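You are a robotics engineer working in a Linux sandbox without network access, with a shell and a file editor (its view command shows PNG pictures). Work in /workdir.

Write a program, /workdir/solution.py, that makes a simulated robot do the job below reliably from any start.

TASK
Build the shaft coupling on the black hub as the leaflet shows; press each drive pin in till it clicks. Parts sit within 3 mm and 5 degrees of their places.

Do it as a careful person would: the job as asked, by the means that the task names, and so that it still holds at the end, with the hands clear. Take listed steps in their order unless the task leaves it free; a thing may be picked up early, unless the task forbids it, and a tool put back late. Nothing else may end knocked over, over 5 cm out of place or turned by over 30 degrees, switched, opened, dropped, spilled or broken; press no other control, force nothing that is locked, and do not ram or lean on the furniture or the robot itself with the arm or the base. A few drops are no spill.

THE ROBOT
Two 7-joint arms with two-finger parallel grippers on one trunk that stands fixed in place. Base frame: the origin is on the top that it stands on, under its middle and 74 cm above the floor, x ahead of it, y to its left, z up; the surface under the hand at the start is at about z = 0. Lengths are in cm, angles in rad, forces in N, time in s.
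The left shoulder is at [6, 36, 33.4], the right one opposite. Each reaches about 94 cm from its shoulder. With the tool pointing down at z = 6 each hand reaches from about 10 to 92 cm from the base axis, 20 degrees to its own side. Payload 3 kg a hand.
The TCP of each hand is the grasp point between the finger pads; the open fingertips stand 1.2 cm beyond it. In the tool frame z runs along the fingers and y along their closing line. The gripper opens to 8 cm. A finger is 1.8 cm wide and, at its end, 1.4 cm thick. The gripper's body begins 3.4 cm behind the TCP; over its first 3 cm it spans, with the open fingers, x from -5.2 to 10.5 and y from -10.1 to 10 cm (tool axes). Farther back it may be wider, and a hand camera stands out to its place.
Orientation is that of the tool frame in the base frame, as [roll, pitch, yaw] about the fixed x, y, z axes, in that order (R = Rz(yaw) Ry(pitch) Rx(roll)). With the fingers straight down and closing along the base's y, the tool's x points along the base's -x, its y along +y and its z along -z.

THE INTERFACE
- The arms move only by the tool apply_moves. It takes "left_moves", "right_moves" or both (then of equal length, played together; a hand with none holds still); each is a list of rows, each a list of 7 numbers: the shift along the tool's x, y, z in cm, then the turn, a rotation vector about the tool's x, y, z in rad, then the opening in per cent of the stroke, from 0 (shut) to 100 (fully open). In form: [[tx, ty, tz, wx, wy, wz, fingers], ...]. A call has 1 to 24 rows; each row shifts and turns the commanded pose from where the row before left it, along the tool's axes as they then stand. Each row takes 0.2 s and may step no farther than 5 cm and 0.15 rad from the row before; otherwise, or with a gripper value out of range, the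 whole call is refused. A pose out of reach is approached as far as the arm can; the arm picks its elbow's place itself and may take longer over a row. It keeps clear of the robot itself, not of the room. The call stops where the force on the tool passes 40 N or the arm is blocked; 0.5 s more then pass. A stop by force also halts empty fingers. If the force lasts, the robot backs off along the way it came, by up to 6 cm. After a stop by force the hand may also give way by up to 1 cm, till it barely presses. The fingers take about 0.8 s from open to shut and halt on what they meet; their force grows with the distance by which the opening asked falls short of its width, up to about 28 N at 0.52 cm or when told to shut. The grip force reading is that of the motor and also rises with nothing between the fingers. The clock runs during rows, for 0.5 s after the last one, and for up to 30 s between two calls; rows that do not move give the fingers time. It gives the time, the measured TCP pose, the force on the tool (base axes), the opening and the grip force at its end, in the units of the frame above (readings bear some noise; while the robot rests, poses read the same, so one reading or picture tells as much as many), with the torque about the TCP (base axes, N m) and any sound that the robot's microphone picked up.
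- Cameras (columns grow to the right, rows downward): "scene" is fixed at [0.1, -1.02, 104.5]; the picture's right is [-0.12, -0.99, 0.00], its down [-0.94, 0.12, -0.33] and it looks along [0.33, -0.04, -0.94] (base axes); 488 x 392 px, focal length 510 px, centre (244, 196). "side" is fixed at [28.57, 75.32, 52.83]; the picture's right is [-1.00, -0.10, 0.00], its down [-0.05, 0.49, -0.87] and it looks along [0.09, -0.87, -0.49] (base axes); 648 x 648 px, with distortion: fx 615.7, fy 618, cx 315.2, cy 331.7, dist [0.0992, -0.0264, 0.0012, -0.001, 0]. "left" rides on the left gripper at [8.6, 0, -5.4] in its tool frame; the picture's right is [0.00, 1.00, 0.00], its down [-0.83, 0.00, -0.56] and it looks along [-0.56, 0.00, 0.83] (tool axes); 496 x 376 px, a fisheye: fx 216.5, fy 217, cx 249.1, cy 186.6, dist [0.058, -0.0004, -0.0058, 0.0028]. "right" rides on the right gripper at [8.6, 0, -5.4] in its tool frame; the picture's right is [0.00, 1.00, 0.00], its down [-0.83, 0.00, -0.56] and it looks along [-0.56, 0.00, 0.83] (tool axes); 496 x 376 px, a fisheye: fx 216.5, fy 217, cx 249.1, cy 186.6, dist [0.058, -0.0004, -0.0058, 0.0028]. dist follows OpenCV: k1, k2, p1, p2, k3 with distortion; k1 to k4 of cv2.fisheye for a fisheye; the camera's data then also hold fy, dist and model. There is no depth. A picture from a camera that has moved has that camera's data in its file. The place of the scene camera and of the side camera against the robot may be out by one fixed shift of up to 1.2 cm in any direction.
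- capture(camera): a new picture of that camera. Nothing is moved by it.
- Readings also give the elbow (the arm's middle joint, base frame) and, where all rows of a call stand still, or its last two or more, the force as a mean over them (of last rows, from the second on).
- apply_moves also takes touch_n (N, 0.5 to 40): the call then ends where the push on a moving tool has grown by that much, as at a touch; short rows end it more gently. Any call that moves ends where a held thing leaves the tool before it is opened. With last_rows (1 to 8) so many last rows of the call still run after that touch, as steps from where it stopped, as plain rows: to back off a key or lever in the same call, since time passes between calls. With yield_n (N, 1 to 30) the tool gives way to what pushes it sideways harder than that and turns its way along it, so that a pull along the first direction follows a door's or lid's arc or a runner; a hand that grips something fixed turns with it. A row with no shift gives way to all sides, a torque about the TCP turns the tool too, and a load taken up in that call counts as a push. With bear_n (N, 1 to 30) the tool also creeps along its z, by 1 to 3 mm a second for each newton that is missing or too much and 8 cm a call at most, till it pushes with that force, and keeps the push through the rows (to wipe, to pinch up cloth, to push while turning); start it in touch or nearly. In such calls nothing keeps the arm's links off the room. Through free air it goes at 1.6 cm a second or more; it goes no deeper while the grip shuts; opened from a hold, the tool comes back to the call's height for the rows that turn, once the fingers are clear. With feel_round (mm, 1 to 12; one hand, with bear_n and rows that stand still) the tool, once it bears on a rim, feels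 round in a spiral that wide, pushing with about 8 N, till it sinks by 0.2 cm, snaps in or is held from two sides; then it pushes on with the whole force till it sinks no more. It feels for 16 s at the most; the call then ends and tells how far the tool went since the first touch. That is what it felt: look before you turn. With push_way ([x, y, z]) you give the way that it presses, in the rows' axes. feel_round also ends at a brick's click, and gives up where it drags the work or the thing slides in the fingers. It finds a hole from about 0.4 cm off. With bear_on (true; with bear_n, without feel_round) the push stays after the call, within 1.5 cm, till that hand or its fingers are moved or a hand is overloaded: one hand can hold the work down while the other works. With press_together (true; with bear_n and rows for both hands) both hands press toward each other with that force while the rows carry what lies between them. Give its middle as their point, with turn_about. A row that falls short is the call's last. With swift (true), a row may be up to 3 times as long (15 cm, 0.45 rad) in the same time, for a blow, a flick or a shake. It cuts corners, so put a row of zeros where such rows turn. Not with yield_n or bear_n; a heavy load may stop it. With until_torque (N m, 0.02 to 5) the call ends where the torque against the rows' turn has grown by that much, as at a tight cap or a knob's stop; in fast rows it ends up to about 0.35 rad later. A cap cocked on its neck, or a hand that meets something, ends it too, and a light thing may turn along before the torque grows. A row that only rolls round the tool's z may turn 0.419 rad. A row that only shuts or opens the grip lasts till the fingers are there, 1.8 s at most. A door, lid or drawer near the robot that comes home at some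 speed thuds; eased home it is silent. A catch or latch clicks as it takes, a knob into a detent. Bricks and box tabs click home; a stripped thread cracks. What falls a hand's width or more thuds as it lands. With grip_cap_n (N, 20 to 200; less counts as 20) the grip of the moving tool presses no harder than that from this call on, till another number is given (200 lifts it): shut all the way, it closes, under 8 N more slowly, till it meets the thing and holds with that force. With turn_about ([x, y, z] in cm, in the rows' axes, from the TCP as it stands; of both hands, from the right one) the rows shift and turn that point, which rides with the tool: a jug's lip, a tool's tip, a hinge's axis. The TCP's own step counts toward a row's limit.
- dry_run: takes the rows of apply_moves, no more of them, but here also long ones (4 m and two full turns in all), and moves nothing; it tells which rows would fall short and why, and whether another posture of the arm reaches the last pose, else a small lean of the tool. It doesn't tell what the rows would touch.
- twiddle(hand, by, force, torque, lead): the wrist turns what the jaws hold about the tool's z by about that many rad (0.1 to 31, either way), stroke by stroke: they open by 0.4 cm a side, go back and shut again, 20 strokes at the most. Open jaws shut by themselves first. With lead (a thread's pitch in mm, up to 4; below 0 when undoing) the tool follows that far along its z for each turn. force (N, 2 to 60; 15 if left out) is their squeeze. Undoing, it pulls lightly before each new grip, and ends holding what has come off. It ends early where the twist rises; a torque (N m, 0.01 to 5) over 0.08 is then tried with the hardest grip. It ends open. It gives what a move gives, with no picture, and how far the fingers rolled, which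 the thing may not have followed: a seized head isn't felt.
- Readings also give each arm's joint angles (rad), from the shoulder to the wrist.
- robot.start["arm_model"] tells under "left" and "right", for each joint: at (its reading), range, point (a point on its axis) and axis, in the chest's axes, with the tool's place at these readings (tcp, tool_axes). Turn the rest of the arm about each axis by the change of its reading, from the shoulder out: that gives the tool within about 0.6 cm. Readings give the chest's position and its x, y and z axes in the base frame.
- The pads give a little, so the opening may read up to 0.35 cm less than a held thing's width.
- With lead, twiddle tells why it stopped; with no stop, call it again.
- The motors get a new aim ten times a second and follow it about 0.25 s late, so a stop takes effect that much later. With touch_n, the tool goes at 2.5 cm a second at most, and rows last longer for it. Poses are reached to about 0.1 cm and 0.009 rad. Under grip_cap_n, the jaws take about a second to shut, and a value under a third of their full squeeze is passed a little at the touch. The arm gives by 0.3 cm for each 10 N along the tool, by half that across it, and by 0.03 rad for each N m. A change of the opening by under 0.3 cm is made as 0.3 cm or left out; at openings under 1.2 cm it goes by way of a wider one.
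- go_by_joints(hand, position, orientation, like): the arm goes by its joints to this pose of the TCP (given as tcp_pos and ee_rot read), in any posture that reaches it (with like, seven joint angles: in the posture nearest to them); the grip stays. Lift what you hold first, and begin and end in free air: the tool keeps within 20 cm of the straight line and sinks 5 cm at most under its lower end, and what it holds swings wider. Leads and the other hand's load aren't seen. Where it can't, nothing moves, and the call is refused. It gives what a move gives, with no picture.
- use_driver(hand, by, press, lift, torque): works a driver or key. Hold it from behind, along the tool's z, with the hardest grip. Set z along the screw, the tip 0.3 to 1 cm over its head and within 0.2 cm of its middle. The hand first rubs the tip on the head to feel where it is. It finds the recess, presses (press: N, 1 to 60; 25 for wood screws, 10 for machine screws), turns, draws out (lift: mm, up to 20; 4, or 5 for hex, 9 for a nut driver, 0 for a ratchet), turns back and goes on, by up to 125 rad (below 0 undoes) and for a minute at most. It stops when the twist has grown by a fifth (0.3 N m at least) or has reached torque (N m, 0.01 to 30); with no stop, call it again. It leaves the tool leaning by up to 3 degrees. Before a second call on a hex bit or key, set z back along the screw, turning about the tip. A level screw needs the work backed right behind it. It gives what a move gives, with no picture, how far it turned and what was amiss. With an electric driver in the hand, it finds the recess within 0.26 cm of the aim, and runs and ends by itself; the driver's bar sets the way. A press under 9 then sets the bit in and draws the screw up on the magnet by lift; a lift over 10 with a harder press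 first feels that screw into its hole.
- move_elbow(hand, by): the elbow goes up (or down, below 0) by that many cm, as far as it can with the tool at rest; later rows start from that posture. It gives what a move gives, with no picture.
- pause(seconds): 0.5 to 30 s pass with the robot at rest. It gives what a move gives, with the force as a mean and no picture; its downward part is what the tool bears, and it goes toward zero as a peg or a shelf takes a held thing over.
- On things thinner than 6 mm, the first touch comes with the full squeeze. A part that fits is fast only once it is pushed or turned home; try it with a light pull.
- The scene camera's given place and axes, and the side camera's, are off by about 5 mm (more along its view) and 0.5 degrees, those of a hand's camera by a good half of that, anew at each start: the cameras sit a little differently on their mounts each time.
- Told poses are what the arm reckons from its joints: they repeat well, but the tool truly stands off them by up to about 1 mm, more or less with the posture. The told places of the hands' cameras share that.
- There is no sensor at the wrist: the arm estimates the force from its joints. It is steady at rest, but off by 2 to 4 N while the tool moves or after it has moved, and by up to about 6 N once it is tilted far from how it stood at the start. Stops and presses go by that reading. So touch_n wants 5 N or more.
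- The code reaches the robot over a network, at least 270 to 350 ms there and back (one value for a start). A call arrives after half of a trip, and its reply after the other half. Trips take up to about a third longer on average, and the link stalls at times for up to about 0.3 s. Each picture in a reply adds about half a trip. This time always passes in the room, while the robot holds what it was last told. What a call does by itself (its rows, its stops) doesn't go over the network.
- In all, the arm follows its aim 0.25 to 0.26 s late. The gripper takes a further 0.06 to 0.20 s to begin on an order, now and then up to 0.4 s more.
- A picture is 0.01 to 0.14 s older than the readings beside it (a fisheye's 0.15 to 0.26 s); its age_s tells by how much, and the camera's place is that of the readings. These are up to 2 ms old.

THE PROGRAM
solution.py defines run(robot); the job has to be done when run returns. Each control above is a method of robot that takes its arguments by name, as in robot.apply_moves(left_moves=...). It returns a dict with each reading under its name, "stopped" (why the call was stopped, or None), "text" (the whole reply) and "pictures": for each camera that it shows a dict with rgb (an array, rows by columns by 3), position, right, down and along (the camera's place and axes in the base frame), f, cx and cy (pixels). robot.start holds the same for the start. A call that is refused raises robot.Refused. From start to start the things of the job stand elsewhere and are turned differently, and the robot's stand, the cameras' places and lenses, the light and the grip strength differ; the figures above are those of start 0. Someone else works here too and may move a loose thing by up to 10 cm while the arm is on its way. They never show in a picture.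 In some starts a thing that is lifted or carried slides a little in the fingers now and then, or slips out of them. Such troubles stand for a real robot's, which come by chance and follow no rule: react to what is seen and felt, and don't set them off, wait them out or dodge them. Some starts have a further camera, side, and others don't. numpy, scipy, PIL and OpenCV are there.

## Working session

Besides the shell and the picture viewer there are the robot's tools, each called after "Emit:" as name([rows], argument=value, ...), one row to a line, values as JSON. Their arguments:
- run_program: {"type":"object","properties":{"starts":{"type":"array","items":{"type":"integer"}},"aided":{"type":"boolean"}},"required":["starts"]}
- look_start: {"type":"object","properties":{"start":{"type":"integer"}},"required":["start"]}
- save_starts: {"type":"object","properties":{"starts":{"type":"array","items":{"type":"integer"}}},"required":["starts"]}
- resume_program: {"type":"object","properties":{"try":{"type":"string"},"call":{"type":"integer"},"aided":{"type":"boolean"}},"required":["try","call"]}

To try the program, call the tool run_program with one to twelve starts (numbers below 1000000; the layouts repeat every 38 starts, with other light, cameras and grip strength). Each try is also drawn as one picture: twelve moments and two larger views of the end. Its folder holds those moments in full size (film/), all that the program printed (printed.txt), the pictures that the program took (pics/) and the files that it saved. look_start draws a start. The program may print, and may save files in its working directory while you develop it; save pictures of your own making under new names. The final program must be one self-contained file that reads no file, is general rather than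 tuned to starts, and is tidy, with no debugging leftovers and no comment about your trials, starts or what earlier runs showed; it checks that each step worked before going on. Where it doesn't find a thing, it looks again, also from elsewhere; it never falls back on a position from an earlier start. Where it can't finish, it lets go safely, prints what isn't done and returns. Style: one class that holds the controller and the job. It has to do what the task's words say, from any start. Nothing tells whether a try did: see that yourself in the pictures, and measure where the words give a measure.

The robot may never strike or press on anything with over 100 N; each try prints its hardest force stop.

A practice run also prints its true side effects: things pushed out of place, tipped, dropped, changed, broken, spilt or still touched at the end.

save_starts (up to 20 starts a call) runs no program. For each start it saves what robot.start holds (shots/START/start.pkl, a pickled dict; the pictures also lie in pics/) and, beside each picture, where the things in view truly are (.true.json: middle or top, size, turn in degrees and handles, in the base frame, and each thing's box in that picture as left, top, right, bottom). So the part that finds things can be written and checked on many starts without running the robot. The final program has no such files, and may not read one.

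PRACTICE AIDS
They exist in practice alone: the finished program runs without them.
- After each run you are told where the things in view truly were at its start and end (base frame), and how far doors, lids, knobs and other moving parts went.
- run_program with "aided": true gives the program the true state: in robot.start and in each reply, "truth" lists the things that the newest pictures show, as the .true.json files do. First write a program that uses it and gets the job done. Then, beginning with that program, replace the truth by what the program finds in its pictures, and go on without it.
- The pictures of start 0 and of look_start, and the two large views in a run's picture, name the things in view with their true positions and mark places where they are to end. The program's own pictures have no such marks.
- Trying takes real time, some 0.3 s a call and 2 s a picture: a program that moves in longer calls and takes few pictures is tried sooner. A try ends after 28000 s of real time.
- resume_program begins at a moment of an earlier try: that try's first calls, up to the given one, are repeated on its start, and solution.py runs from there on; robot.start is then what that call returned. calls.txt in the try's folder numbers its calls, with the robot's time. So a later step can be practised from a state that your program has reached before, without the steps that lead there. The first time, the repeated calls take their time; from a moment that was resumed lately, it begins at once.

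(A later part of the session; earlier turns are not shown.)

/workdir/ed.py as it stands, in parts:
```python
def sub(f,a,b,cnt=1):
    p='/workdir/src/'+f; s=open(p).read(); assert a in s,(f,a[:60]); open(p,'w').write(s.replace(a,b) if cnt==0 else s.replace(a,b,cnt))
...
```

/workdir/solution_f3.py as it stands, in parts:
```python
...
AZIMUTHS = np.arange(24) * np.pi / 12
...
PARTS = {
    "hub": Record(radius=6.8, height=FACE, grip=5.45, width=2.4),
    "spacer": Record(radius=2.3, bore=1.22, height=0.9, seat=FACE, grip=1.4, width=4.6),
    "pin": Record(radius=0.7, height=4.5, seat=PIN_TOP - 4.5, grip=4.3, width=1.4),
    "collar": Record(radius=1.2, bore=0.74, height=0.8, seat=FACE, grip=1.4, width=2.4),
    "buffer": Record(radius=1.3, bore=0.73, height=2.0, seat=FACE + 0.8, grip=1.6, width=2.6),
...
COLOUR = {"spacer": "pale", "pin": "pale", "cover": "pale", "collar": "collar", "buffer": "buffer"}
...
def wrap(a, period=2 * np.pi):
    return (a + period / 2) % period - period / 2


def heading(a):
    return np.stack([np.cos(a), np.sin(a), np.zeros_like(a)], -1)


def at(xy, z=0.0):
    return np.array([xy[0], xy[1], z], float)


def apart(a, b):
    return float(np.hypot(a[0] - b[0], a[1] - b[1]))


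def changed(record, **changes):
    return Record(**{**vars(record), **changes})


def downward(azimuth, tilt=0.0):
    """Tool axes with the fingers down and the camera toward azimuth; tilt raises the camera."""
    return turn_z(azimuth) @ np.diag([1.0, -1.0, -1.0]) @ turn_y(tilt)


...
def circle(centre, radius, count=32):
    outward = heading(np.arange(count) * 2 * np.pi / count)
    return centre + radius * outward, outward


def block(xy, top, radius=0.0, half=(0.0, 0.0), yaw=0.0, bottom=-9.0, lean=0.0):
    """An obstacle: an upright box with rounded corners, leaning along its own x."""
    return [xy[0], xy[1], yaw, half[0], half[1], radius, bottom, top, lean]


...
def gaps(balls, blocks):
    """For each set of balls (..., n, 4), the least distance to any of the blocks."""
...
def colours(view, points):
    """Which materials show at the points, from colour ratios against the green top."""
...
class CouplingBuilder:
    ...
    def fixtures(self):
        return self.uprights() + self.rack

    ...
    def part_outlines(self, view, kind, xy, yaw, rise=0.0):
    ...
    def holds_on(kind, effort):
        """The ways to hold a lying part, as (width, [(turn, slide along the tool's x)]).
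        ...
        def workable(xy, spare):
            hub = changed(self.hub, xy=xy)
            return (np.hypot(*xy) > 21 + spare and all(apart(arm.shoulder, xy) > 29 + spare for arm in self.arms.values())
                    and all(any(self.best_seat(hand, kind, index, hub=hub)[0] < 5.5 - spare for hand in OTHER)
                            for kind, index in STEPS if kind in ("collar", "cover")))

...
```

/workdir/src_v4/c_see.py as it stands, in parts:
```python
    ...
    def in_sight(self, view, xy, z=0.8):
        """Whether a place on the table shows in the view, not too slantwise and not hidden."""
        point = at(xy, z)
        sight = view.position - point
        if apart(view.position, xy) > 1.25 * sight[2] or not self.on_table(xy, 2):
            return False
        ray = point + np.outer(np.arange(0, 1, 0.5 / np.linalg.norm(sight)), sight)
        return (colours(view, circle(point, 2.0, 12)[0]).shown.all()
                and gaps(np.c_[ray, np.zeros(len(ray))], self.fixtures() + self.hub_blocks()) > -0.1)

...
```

```bash
cd /workdir; sed -n 1330,1600p solution.py
```

```text
        free = (gaps(balls, self.rack + self.part_blocks(self.hub)) > 0) & (gaps(balls, self.uprights()) > 1)
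        solid = (votes > 0.7) & free & self.on_table(points[..., :2], 1)
        density = gaussian_filter(solid * votes, 0.5 / cell, mode="constant")
        if density.max() < 0.22:
            return None
        middle = points.reshape(-1, 3)[density.argmax()]
        body = points[solid & (np.linalg.norm(points - middle, axis=-1) < 2 * self.span(stray) + 0.4)]
        x, y, z = body.mean(0) - 0.3 * UP
        spread, ways = np.linalg.eigh(np.cov(body[:, :2].T))
        long = spread[1] > 2.5 * spread[0]
        reach = PIN.height if kind == "pin" and not long else self.span(stray) + 0.5  # of a standing pin, the top shows
        rests = gaps(np.array([[x, y, z, reach]]), self.obstacles()[len(self.uprights()):] + [TOP]) < 0
        return changed(stray, xy=np.array([x, y]), z=z, yaw=np.arctan2(ways[1, 1], ways[0, 1]), long=long) if rests else None

    def stray_grasp(self, stray):
        """The best way to grip a part that lies anyhow, such that the jaws cannot close on a fitted one instead."""
        width, best = PARTS[stray.kind].width, None
        turns = np.array([0, 0.25, -0.25] if stray.kind == "pin" and stray.long else np.pi / 2 + AZIMUTHS[:12])
        blocks = self.obstacles() + [TOP]
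        as_wide = [[kind for kind in stack if PARTS[kind].width > width - 0.6] for stack in self.stacks[:CENTRE]]
        fitted = self.stack_blocks(as_wide) + self.part_blocks(self.hub)[1:]
        for depth, play, tilt, hand in product((0.9, 0.65, 0.4, 0.15), (1.8, 0.9), (0.0, 0.3, -0.3, 0.6), OTHER):
            least = 4 * (0.9 - depth) + 1.5 * (play < 1) + 4 * abs(tilt)
            if best and best.cost < least:
                continue
            height = least_height(tilt) + max(stray.z - depth - 0.17, 0)
            grasps = [Record(hand=hand, turn=turn, tilt=tilt, width=width, opening=width + play, room=0.3,
                             offset=at((stray.z - height) * np.tan(tilt) * heading(turn), height),
                             cost=least + (stray.z < 1.8) * 6 * abs(wrap(turn - turns[0], np.pi)))
                      for turn in np.r_[turns, turns + np.pi]]
            for grasp, cost in zip(grasps, self.grasp_costs(hand, stray, grasps, blocks)):
                grasp.cost += cost
                between = placed(finger_balls(0.0), *self.grasp_pose(stray, grasp))
                if grasp.cost < (best.cost if best else np.inf) and gaps(between, fitted) > 0:
                    best = grasp
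        return best

    def lay_right(self, stray, grasp):
        """Moves a stray to a free spot and sets it down aslant, from where any part falls the right way up."""
        hand = grasp.hand
        position, axes = self.grasp_pose(stray, grasp)
        self.travel(hand, position - 5.5 * axes[:, 2], axes)
        self.arms[hand].opening = grasp.opening
        self.lower(hand, position, 1.5, force=6.0, may_fall_short=True)
        among_pins = apart(stray.xy, self.hub.xy) < PARTS["hub"].radius
        self.set_fingers(hand, grasp.width - 0.6 if among_pins else 0, rest=3)
        if not self.holds(hand):
            self.arms[hand].bad_poses.append((position, axes))
            raise RuntimeError(f"the {hand} hand has not got hold of the stray {stray.kind}")
        tilt = min(grasp.tilt + 0.85, max(TILTS))
        base = at(stray.xy, stray.z - PARTS[stray.kind].height / 2) - self.pose(hand)[0]
        self.arms[hand].load = Record(kind=stray.kind, base=axes.T @ base, axes=axes.T,
                                      grasp=changed(grasp, turn=0.0, tilt=tilt, offset=least_height(tilt) * UP))
        self.lost = None
        self.withdraw(hand, position[2] + 7)
        self.put_down(hand)

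    def drag(self, part, top):
        """Draws a part that cannot be gripped into the open, under the shut fingertips."""
        radius, blocks = PARTS[part.kind].radius, self.obstacles(part)
        paths = at(part.xy, top) + np.linspace(0, DRAG, 7)[:, None] * heading(AZIMUTHS)[:, None]
        hindrance = np.minimum(gaps(np.insert(paths[:, 1:, None], 3, 0.0, -1), blocks) - radius, 0.3).sum(1)
        ends = np.insert(paths[:, -1:] * [1, 1, 0], 3, radius, -1)
        merit = 3 * hindrance + np.minimum(gaps(ends, blocks), 5) - 9 * ~self.on_table(ends[:, 0, :2], 8)
        fingers = finger_balls(0.0)
        for way, tilt, ahead in product(heading(AZIMUTHS[np.argsort(-merit)[:3]]), (0.0, 0.5, 0.8, 0.95), (0.0, 0.5, 1.0, 1.7)):
            if ahead > radius + (0.6 if tilt == 0 else -0.1):
                continue
            axes = downward(AZIMUTHS, tilt)
            touching = at(part.xy, top) + ahead * way - axes @ [-0.9 * (tilt > 0), 0, TIP]
            options = []
            for hand in OTHER:
                costs = sum(self.costs(hand, touching + 0.05 * UP + run * way, axes, fingers, blocks, approach, 0.15)
                            for run, approach in ((0, 6.0), (DRAG / 3, 0), (2 * DRAG / 3, 0), (DRAG, 0)))
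                options.append((costs.min(), hand, touching[costs.argmin()], axes[costs.argmin()]))
            cost, hand, position, axes = min(options, key=lambda option: option[0])
            if np.isfinite(cost):
                self.travel(hand, position - 5.5 * axes[:, 2], axes)
                self.set_fingers(hand, 0)
                self.lower(hand, position, 1.5, force=5.0, may_fall_short=True)
                if not self.reading["stopped"]:
                    self.move(hand, position - 0.6 * UP, step=0.1, touch_n=5.0, may_fall_short=True)
                self.move(hand, self.pose(hand)[0] - 0.15 * UP, may_fall_short=True)
                self.move(hand, self.arms[hand].aim[0] + DRAG * way, step=0.3, touch_n=15.0, may_fall_short=True)
                self.withdraw(hand)
                part.xy = part.xy + DRAG * way[:2]
                self.count_as_lost(part)
                return
        raise RuntimeError(f"no hand can get at the {part.kind}")

    def rescue(self, kind, views):
        """One try at getting a stray that shows in the views onto the open table; tells whether there was one."""
        tried = []
        for spot in chain.from_iterable(self.odd_spots(view, kind) for view in views):
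            if not self.missing(kind) or any(apart(spot, other) < 4 for other in tried):
                continue
            tried.append(spot)
            stray = self.locate(kind, spot, self.look_round(spot))
            if stray and self.missing(kind):
                self.lost = stray
                grasp = self.stray_grasp(stray)
                if grasp:
                    self.lay_right(stray, grasp)
                elif gaps(np.r_[stray.xy, stray.z, 0][None], self.cover_blocks()) < 0:
                    self.set_aside(self.loose("cover"))
                else:
                    self.drag(stray, stray.z + min(PARTS[kind].radius, PARTS[kind].height / 2))
                return True
        return False

    def find_lost(self):
        """One try at finding a lost part near its last place or on the hub, and at putting it right."""
        kind = self.lost.kind
        views = self.sweep([self.lost.xy, self.hub.xy], 28, lambda: not self.missing(kind))
        if not self.rescue(kind, views):
            self.lost = None

    # ------------------------------------------------------------------ the job

    def loose(self, kind):
        """The loose parts of a kind, those near the hub first."""
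        return sorted((part for part in self.parts if part.kind == kind), key=lambda part: apart(part.xy, self.hub.xy))

    def search(self, kind):
        """Looks all over the table for a part, first lying as it should and then anyhow. At last it shifts the cover."""
        for spots, height in ((SURVEY, 40), ([self.hub.xy] + SEARCH, 32)):
            views = self.sweep(spots, height, lambda: self.loose(kind))
            if self.loose(kind) or self.rescue(kind, views):
                return
        if self.loose("cover"):
            self.set_aside(self.loose("cover"))
        raise RuntimeError(f"no {kind} is to be seen")

    def set_aside(self, parts, wanted=lambda part: True, keep_out=()):
        """One try at laying the first of the parts that a hand can get at on a free spot, or else one in the way."""
        for part in chain(parts, chain.from_iterable(map(self.blockers, parts))):
            grasp = self.any_grasp(part)
            if grasp:
                if self.pick(part, grasp):
                    self.put_down(grasp.hand, wanted, keep_out)
                return
        part = parts[0]
        self.note(self.look_at(OTHER, at(part.xy), 18))
        if self.knows(part) and not self.any_grasp(part):
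            self.drag(part, 2 * PIN.radius if part.kind == "pin" else PARTS[part.kind].height)

    def place_hub(self):
        """One try at bringing the hub where the hands reach all of it; tells whether it is there."""
        goal = self.hub_place()
        if apart(goal, self.hub.xy) < 1:
            return True
        way = [block(xy, FACE, PARTS["hub"].radius + 1.5) for xy in np.linspace(self.hub.xy, goal, 5)]
        in_the_way = [part for part in self.parts if gaps(np.r_[part.xy, 1, self.span(part)][None], way) < 0]
        if in_the_way:
            self.set_aside(in_the_way, keep_out=[block(goal, FACE, 11)] + way)
            return False
        grasp = self.any_grasp(self.hub, self.obstacles(self.hub) + self.part_blocks(self.hub)[:1])
        if not grasp:
            return True
        hand = grasp.hand
        self.look_at_hub(hand, self.hub.yaw + grasp.turn, tilt=grasp.tilt)
        position, axes = self.grasp_pose(self.hub, grasp)
        self.travel(hand, position - 5.5 * axes[:, 2], axes)
        self.grip(self.hub, grasp)
        position, by = self.arms[hand].aim[0], at(goal - self.hub.xy)
        try:
            for waypoint in (position + 0.6 * UP, position + 0.6 * UP + by):
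                self.move(hand, waypoint, step=0.4)
            self.move(hand, position + by, step=0.2, touch_n=10.0)
        finally:
            self.hub.xy = self.hub.xy + (self.pose(hand)[0] - position)[:2]
            self.release(hand, grasp.opening)
        self.withdraw(hand)
        for hand in OTHER:
            self.calibrate(hand)
        return False

    def make_room(self):
        """One try at laying aside a part that the pins on the hub would hem in; tells whether there is none."""
        built = self.fixtures() + self.part_blocks(self.hub) + self.stack_blocks([["pin"] for _ in HOLES])
        hemmed = [part for part in self.parts if not self.any_grasp(part, built, [1]) and self.any_grasp(part)]
        if hemmed:
            self.set_aside(hemmed)
        return not hemmed

    def fetch(self, kind, index):
        """Brings a part to its place. One that lies badly for that is only laid better."""
        seat_costs = {hand: self.best_seat(hand, kind, index)[0] for hand in OTHER}
        if np.isinf(min(seat_costs.values())):
            raise RuntimeError(f"no hand reaches the {kind}'s place")
        parts = self.loose(kind)
        for part in parts:
            grasp = self.direct_grasp(part, seat_costs)
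            if grasp:
                if self.pick(part, grasp):
                    self.seat(self.hand_over(grasp.hand) if kind == "pin" else grasp.hand, index)
                return
        self.set_aside(parts, lambda laid: self.direct_grasp(laid, seat_costs))

    def fit(self, kind, index):
        """One try at fitting a part; tells whether it is fitted."""
        if self.unchecked:
            self.check_again(index)
        elif self.lost:
            self.find_lost()
        elif self.loose(kind):
            self.fetch(kind, index)
        else:
            self.search(kind)
        return kind in self.stacks[index]

    def clear_hands(self):
        """Brings both hands into free air, empty."""
        for hand, arm in self.arms.items():
            if not arm.load and self.reading[hand + "_grip_force"] > 3 and self.reading[hand + "_width"] > 0.3:
                self.release(hand, self.reading[hand + "_width"] + 1.2)
            self.withdraw(hand)
        for hand, arm in self.arms.items():
            self.back_out(hand)
            if arm.load:
                self.put_down(hand)

    def persist(self, step, *arguments):
        """Tries a step till it tells that it is done."""
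        deadline = self.reading["time_s"] + PATIENCE
        for attempt in range(TRIES):
            if self.reading["time_s"] > deadline:
                break
            if attempt % (TRIES // 2) == 0:
                for arm in self.arms.values():
                    arm.bad_poses = []
            try:
                self.clear_hands()
                if step(*arguments):
                    return
            except (RuntimeError, ValueError, self.robot.Refused) as trouble:
                print(f"Trouble: {trouble}")
        raise RuntimeError(f"{step.__name__} fails time after time")

    def stand_down(self):
        """Leaves both hands empty and clear of the work, as far as that can be done."""
        for step, *arguments in ((self.clear_hands,), *product((self.let_go, self.park), OTHER)):
            try:
                step(*arguments)
            except (RuntimeError, ValueError, self.robot.Refused) as trouble:
                print(f"Trouble: {trouble}")

    def let_go(self, hand):
        """Sets a part that is still held down on whatever lies below."""
        load = self.arms[hand].load
        if load:
            self.move(hand, at(self.pose(hand)[0]), step=0.3, touch_n=7.0, may_fall_short=True)
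            self.release(hand, load.grasp.width + 1.0)
            self.withdraw(hand, self.pose(hand)[0][2] + 8)

    def build(self):
        try:
            for step in (self.survey, self.place_hub, self.make_room):
                self.persist(step)
            for kind, index in STEPS:
                self.persist(self.fit, kind, index)
        except RuntimeError as trouble:
            print(f"Giving up: {trouble}")
        self.stand_down()
        missing = [kind for kind, index in STEPS if kind not in self.stacks[index]]
        print("Not fitted: " + ", ".join(missing) if missing else "The coupling is built.")


def run(robot):
    CouplingBuilder(robot).build()
```

```bash
cd /workdir; awk 'length>120 {print FILENAME":"FNR": "length": "$0}' src/*.py; cat ed.py | head -30; cat build.sh
```

```text
src/a_vision.py:65: 124:     return cv2.filter2D(mask.astype(np.float32), -1, shape.astype(np.float32) / shape.sum(), borderType=cv2.BORDER_CONSTANT)
src/a_vision.py:125: 123:     local = np.array([(s, side, 0) for side in (-1, 1) for s in steps] + [(side, s, 0) for side in (-1, 1) for s in steps])
src/b_motion.py:12: 121:         """TCP, tool axes, balls along the links and those on the forearm's bulge, for one posture or a stack of them."""
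src/b_motion.py:66: 126:                   block((1.7, 0), 100, 2.5, lean=-0.17), block((self.table[1, 0] + 20, 0), 200, half=(20, 200)), self.leaflet]
src/b_motion.py:230: 123:         """Postures that lead through free air to a pose, with a rise or a sidestep if need be; None if there is no way."""
src/c_see.py:36: 122:                 costs += (azimuth is not None) * 8 * np.abs(wrap(AZIMUTHS)) + apart(self.arms[hand].shoulder, target) / 20
src/c_see.py:37: 121:                 options += [(cost, hand, k) for k, cost in enumerate(costs) if np.isfinite(cost) and positions[k, 2] > 5]
src/c_see.py:113: 123:         return colours(view, circle(point, 2.0, 12)[0]).shown.all() and gaps(np.c_[ray, np.zeros(len(ray))], blocks) > -0.1
src/c_see.py:128: 127:             replaced = any(apart(p.xy, old.xy) < (1.2 if p.kind != old.kind else 2 * PARTS[p.kind].radius - 0.5) for p in seen)
src/c_see.py:132: 125:         self.parts = [p for p in self.parts if p.kind == "cover" or gaps(np.r_[p.xy, 1, 0][None], self.cover_blocks()) > 0.2]
src/c_see.py:157: 121:                 outlines += self.stack_outlines(view, self.site(index, Record(xy=xy, yaw=yaw)), self.stacks[index], rise)
src/c_see.py:182: 127:             return [top, (view, at(xy, rise + FACE + collar.height) + (collar.radius - 0.03) * near_side, near_side, "collar")]
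src/d_survey.py:52: 123:             x, _ = fit_edges(lambda x: [(v, *box_outline(v, x[:2], x[2], x[3:], RACK_TOP), "wood") for v in near or views],
src/d_survey.py:67: 128:             x, fit = fit_edges(lambda x: [(v, *foot_outline((x[0], middle), x[1], 0.85 * half), "grey") for v in near or views],
src/d_survey.py:108: 132:             x, fit = fit_edges(lambda x: [o for v in views for o in self.part_outlines(corrected(v, x[4:]), "hub", x[:2], *x[2:4])],
src/e_plan.py:30: 126:                 (shape.height, [(turn + skew, slide) for turn in (-np.pi / 2, np.pi / 2) for skew in skews for slide in slides
src/e_plan.py:36: 128:         for tilt, (width, holds), play in product(TILTS if effort else TILTS[:1], self.holds_on(part.kind, effort), (1.5, 0.7)):
src/e_plan.py:39: 130:             grasps = [Record(hand=hand, turn=turn, tilt=tilt, width=width, opening=width + play, room=0.5 if effort < 2 else 0.15,
src/e_plan.py:103: 122:             return (np.hypot(*xy) > 21 + spare and all(apart(arm.shoulder, xy) > 29 + spare for arm in self.arms.values())
src/e_plan.py:111: 127:             if gaps(np.c_[path[2:], np.tile([1, PARTS["hub"].radius], (4, 1))], self.fixtures()) > 1 and workable(path[-1], 1):
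src/f_handle.py:5: 121:         """Along the fingers to a position under force guard, slowly at the end; tells whether it got there untouched."""
src/f_handle.py:40: 123:         first = self.look_at([hand], at(part.xy, 0.8), 13 + 2 * PARTS[part.kind].radius + 6 * tilt, tilt, yaw + grasp.turn)
src/f_handle.py:63: 121:         self.arms[hand].load = Record(kind=part.kind, base=axes.T @ (base - position), axes=axes.T @ turned, grasp=grasp)
src/f_handle.py:166: 131:             self.robot.note("INHAND", kind, np.round(load.base, 2), np.round(load.axes @ shift, 2), round(twist, 3), round(fit, 2))
src/f_handle.py:203: 121:         self.travel(hand, at(self.site(index), PIN_TOP + 2.5 + shape.grip), downward(self.hub.yaw + self.unchecked.turn))
src/f_x_stray.py:43: 121:         votes = np.mean([getattr(colours(self.unexplained(view, kind), points.reshape(len(points), -1, 3)), COLOUR[kind])
src/f_x_stray.py:58: 160:         self.robot.note("LOCATE", kind, near.round(1), round(density.max(), 2), len(body), np.round([x, y, z], 2), rests, self.robot.fitted(kind, body.mean(0)))
src/f_x_stray.py:59: 125:         return changed(stray, xy=np.array([x, y]), z=z, yaw=np.arctan2(ways[1, 1], ways[0, 1]), long=long) if rests else None
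src/f_x_stray.py:112: 128:         for way, tilt, ahead in product(heading(AZIMUTHS[np.argsort(-merit)[:3]]), (0.0, 0.5, 0.8, 0.95), (0.0, 0.5, 1.0, 1.7)):
src/g_job.py:9: 121:         """Looks all over the table for a part, first lying as it should and then anyhow. At last it shifts the cover."""
def sub(f,a,b,cnt=1):
    p='/workdir/src/'+f; s=open(p).read(); assert a in s,(f,a[:60]); open(p,'w').write(s.replace(a,b) if cnt==0 else s.replace(a,b,cnt))
def fn(f,name,new):
    import re
    p='/workdir/src/'+f; s=open(p).read(); m=re.search(r'^( *)(@staticmethod\n *)?def '+name+r'\(',s,re.M); assert m,name
    ind=m.group(1); e=re.compile(r'\n+(?= {0,%d}[^ \n])'%len(ind)).search(s,s.index(':\n',m.end()))
    j=e.start() if e else len(s.rstrip('\n'))
    open(p,'w').write(s[:m.start()]+new.strip('\n')+s[j:] if new.strip() else s[:m.start()].rstrip('\n')+s[j:])
#!/bin/bash
# build.sh [extra files]: assemble solution.py from src/
cd /workdir
python3 - "$@" <<'PY'
import sys,glob
head=open('src/a_head.py').read(); i=head.index('\n\nclass CouplingBuilder')
s=head[:i]+open('src/a_vision.py').read()+head[i:]+''.join(open(f).read() for f in sorted(glob.glob('src/[b-y]_*.py')))
open('core.py','w').write(s)
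for f in sys.argv[1:]: s+=open(f).read()
if len(sys.argv)>1: open('solution.py','w').write(s)
PY
```

```bash
cd /workdir; cat > wrap.py <<'EOF'
from ed import sub
sub('a_vision.py','''-1, shape.astype(np.float32) / shape.sum(), borderType=cv2.BORDER_CONSTANT)''','''-1, shape.astype(np.float32) / shape.sum(),
                        borderType=cv2.BORDER_CONSTANT)''')
sub('a_vision.py','''for s in steps] + [(side, s, 0) for side''','''for s in steps]
                     + [(side, s, 0) for side''')
sub('b_motion.py','''for one posture or a stack of them."""''','''for a posture or a stack of them."""''')
sub('b_motion.py','''                  block((1.7, 0), 100, 2.5, lean=-0.17), block((self.table[1, 0] + 20, 0), 200, half=(20, 200)), self.leaflet]''','''                  block((1.7, 0), 100, 2.5, lean=-0.17), block((self.table[1, 0] + 20, 0), 200, half=(20, 200)),
                  self.leaflet]''')
sub('b_motion.py','''with a rise or a sidestep if need be; None if there is no way."""''','''with a rise or a sidestep if need be; None if none do."""''')
sub('c_see.py','''costs += (azimuth is not None) * 8 * np.abs(wrap(AZIMUTHS)) + apart(self.arms[hand].shoulder, target) / 20''','''costs += ((azimuth is not None) * 8 * np.abs(wrap(AZIMUTHS))
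                          + apart(self.arms[hand].shoulder, target) / 20)''')
sub('c_see.py','''in enumerate(costs) if np.isfinite(cost) and positions[k, 2] > 5]''','''in enumerate(costs)
                            if np.isfinite(cost) and positions[k, 2] > 5]''')
sub('c_see.py','''return colours(view, circle(point, 2.0, 12)[0]).shown.all() and gaps(np.c_[ray, np.zeros(len(ray))], blocks) > -0.1''','''return (colours(view, circle(point, 2.0, 12)[0]).shown.all()
                and gaps(np.c_[ray, np.zeros(len(ray))], blocks) > -0.1)''')
sub('c_see.py','''.radius - 0.5) for p in seen)''','''.radius - 0.5)
                           for p in seen)''')
sub('c_see.py','''[p for p in self.parts if p.kind == "cover" or gaps''','''[p for p in self.parts
                      if p.kind == "cover" or gaps''')
sub('c_see.py','''Record(xy=xy, yaw=yaw)), self.stacks[index], rise)''','''Record(xy=xy, yaw=yaw)),
                                                self.stacks[index], rise)''')
sub('c_see.py','''(collar.radius - 0.03) * near_side, near_side, "collar")]''','''(collar.radius - 0.03) * near_side,
                          near_side, "collar")]''')
sub('d_survey.py','''RACK_TOP), "wood") for v in near or views],''','''RACK_TOP), "wood")
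                                        for v in near or views],''')
sub('d_survey.py','''0.85 * half), "grey") for v in near or views],''','''0.85 * half), "grey")
                                          for v in near or views],''')
sub('d_survey.py','''[o for v in views for o in self.part_outlines(corrected''','''[o for v in views
                                          for o in self.part_outlines(corrected''')
sub('e_plan.py','''for skew in skews for slide in slides
                                if abs(slide)''','''for skew in skews
                                for slide in slides if abs(slide)''')
sub('e_plan.py','''self.holds_on(part.kind, effort), (1.5, 0.7)):''','''self.holds_on(part.kind, effort),
                                                  (1.5, 0.7)):''')
sub('e_plan.py','''opening=width + play, room=0.5 if effort < 2 else 0.15,
                             offset=at(slide * heading(turn), height), cost=''','''opening=width + play,
                             room=0.5 if effort < 2 else 0.15, offset=at(slide * heading(turn), height),
                             cost=''')
sub('e_plan.py','''> 21 + spare and all(apart''','''> 21 + spare
                    and all(apart''')
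sub('e_plan.py','''if gaps(np.c_[path[2:], np.tile([1, PARTS["hub"].radius], (4, 1))], self.fixtures()) > 1 and workable(path[-1], 1):''','''if (gaps(np.c_[path[2:], np.tile([1, PARTS["hub"].radius], (4, 1))], self.fixtures()) > 1
                    and workable(path[-1], 1)):''')
sub('f_handle.py','''tells whether it got there untouched."""''','''tells whether it met nothing."""''')
sub('f_handle.py','''+ 6 * tilt, tilt, yaw + grasp.turn)''','''+ 6 * tilt, tilt,
                             yaw + grasp.turn)''')
sub('f_handle.py','''axes=axes.T @ turned, grasp=grasp)''','''axes=axes.T @ turned,
                                      grasp=grasp)''')
sub('f_handle.py','''PIN_TOP + 2.5 + shape.grip), downward(self.hub.yaw + self.unchecked.turn))''','''PIN_TOP + 2.5 + shape.grip),
                    downward(self.hub.yaw + self.unchecked.turn))''')
sub('f_x_stray.py','''-1, 3)), COLOUR[kind])
                         for view in views]''','''-1, 3)),
                                 COLOUR[kind]) for view in views]''')
sub('f_x_stray.py','''return changed(stray, xy=np.array([x, y]), z=z, yaw=np.arctan2(ways[1, 1], ways[0, 1]), long=long) if rests else None''','''return (changed(stray, xy=np.array([x, y]), z=z, yaw=np.arctan2(ways[1, 1], ways[0, 1]), long=long)
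                if rests else None)''')
sub('f_x_stray.py','''(0.0, 0.5, 0.8, 0.95), (0.0, 0.5, 1.0, 1.7)):''','''(0.0, 0.5, 0.8, 0.95),
                                        (0.0, 0.5, 1.0, 1.7)):''')
sub('g_job.py','''Looks all over the table for a part, first lying as it should and then anyhow. At last it shifts the cover.''','''Looks all over the table for a part, lying as it should or else anyhow. At last it shifts the cover.''')
EOF
python3 wrap.py && ./final.sh && awk 'length>120' solution.py | wc -l
python3 - <<'EOF'
import ast,re
def tree(f):
    t=ast.parse(open(f).read())
    for n in ast.walk(t):
        if isinstance(n,(ast.FunctionDef,ast.ClassDef,ast.Module)) and ast.get_docstring(n): n.body[0].value.value=''
    return ast.dump(t)
print('same code:',tree('/workdir/solution.py')==tree('/workdir/solution_f3.py'))
s=open('/workdir/solution.py').read(); t=ast.parse(s)
names=[n.name for n in ast.walk(t) if isinstance(n,ast.FunctionDef)]
for n in t.body:
    if isinstance(n,ast.Assign): names+=[x.id for tt in n.targets for x in ast.walk(tt) if isinstance(x,ast.Name)]
    if isinstance(n,(ast.Import,ast.ImportFrom)): names+=[a.asname or a.name for a in n.names]
print('unused:',[n for n in names if len(re.findall(r'\b'+n+r'\b',s))<2])
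print('file/truth use:',re.findall(r'open\(|truth|pickle|np\.load|imread|imwrite',s))
EOF
cp solution.py solution_f3.py; cp -r src src_v9; md5sum solution.py
```

```text
0
same code: True
unused: ['__init__']
file/truth use: []
64917033b0d522ffb953bef8641785a3  solution.py
```

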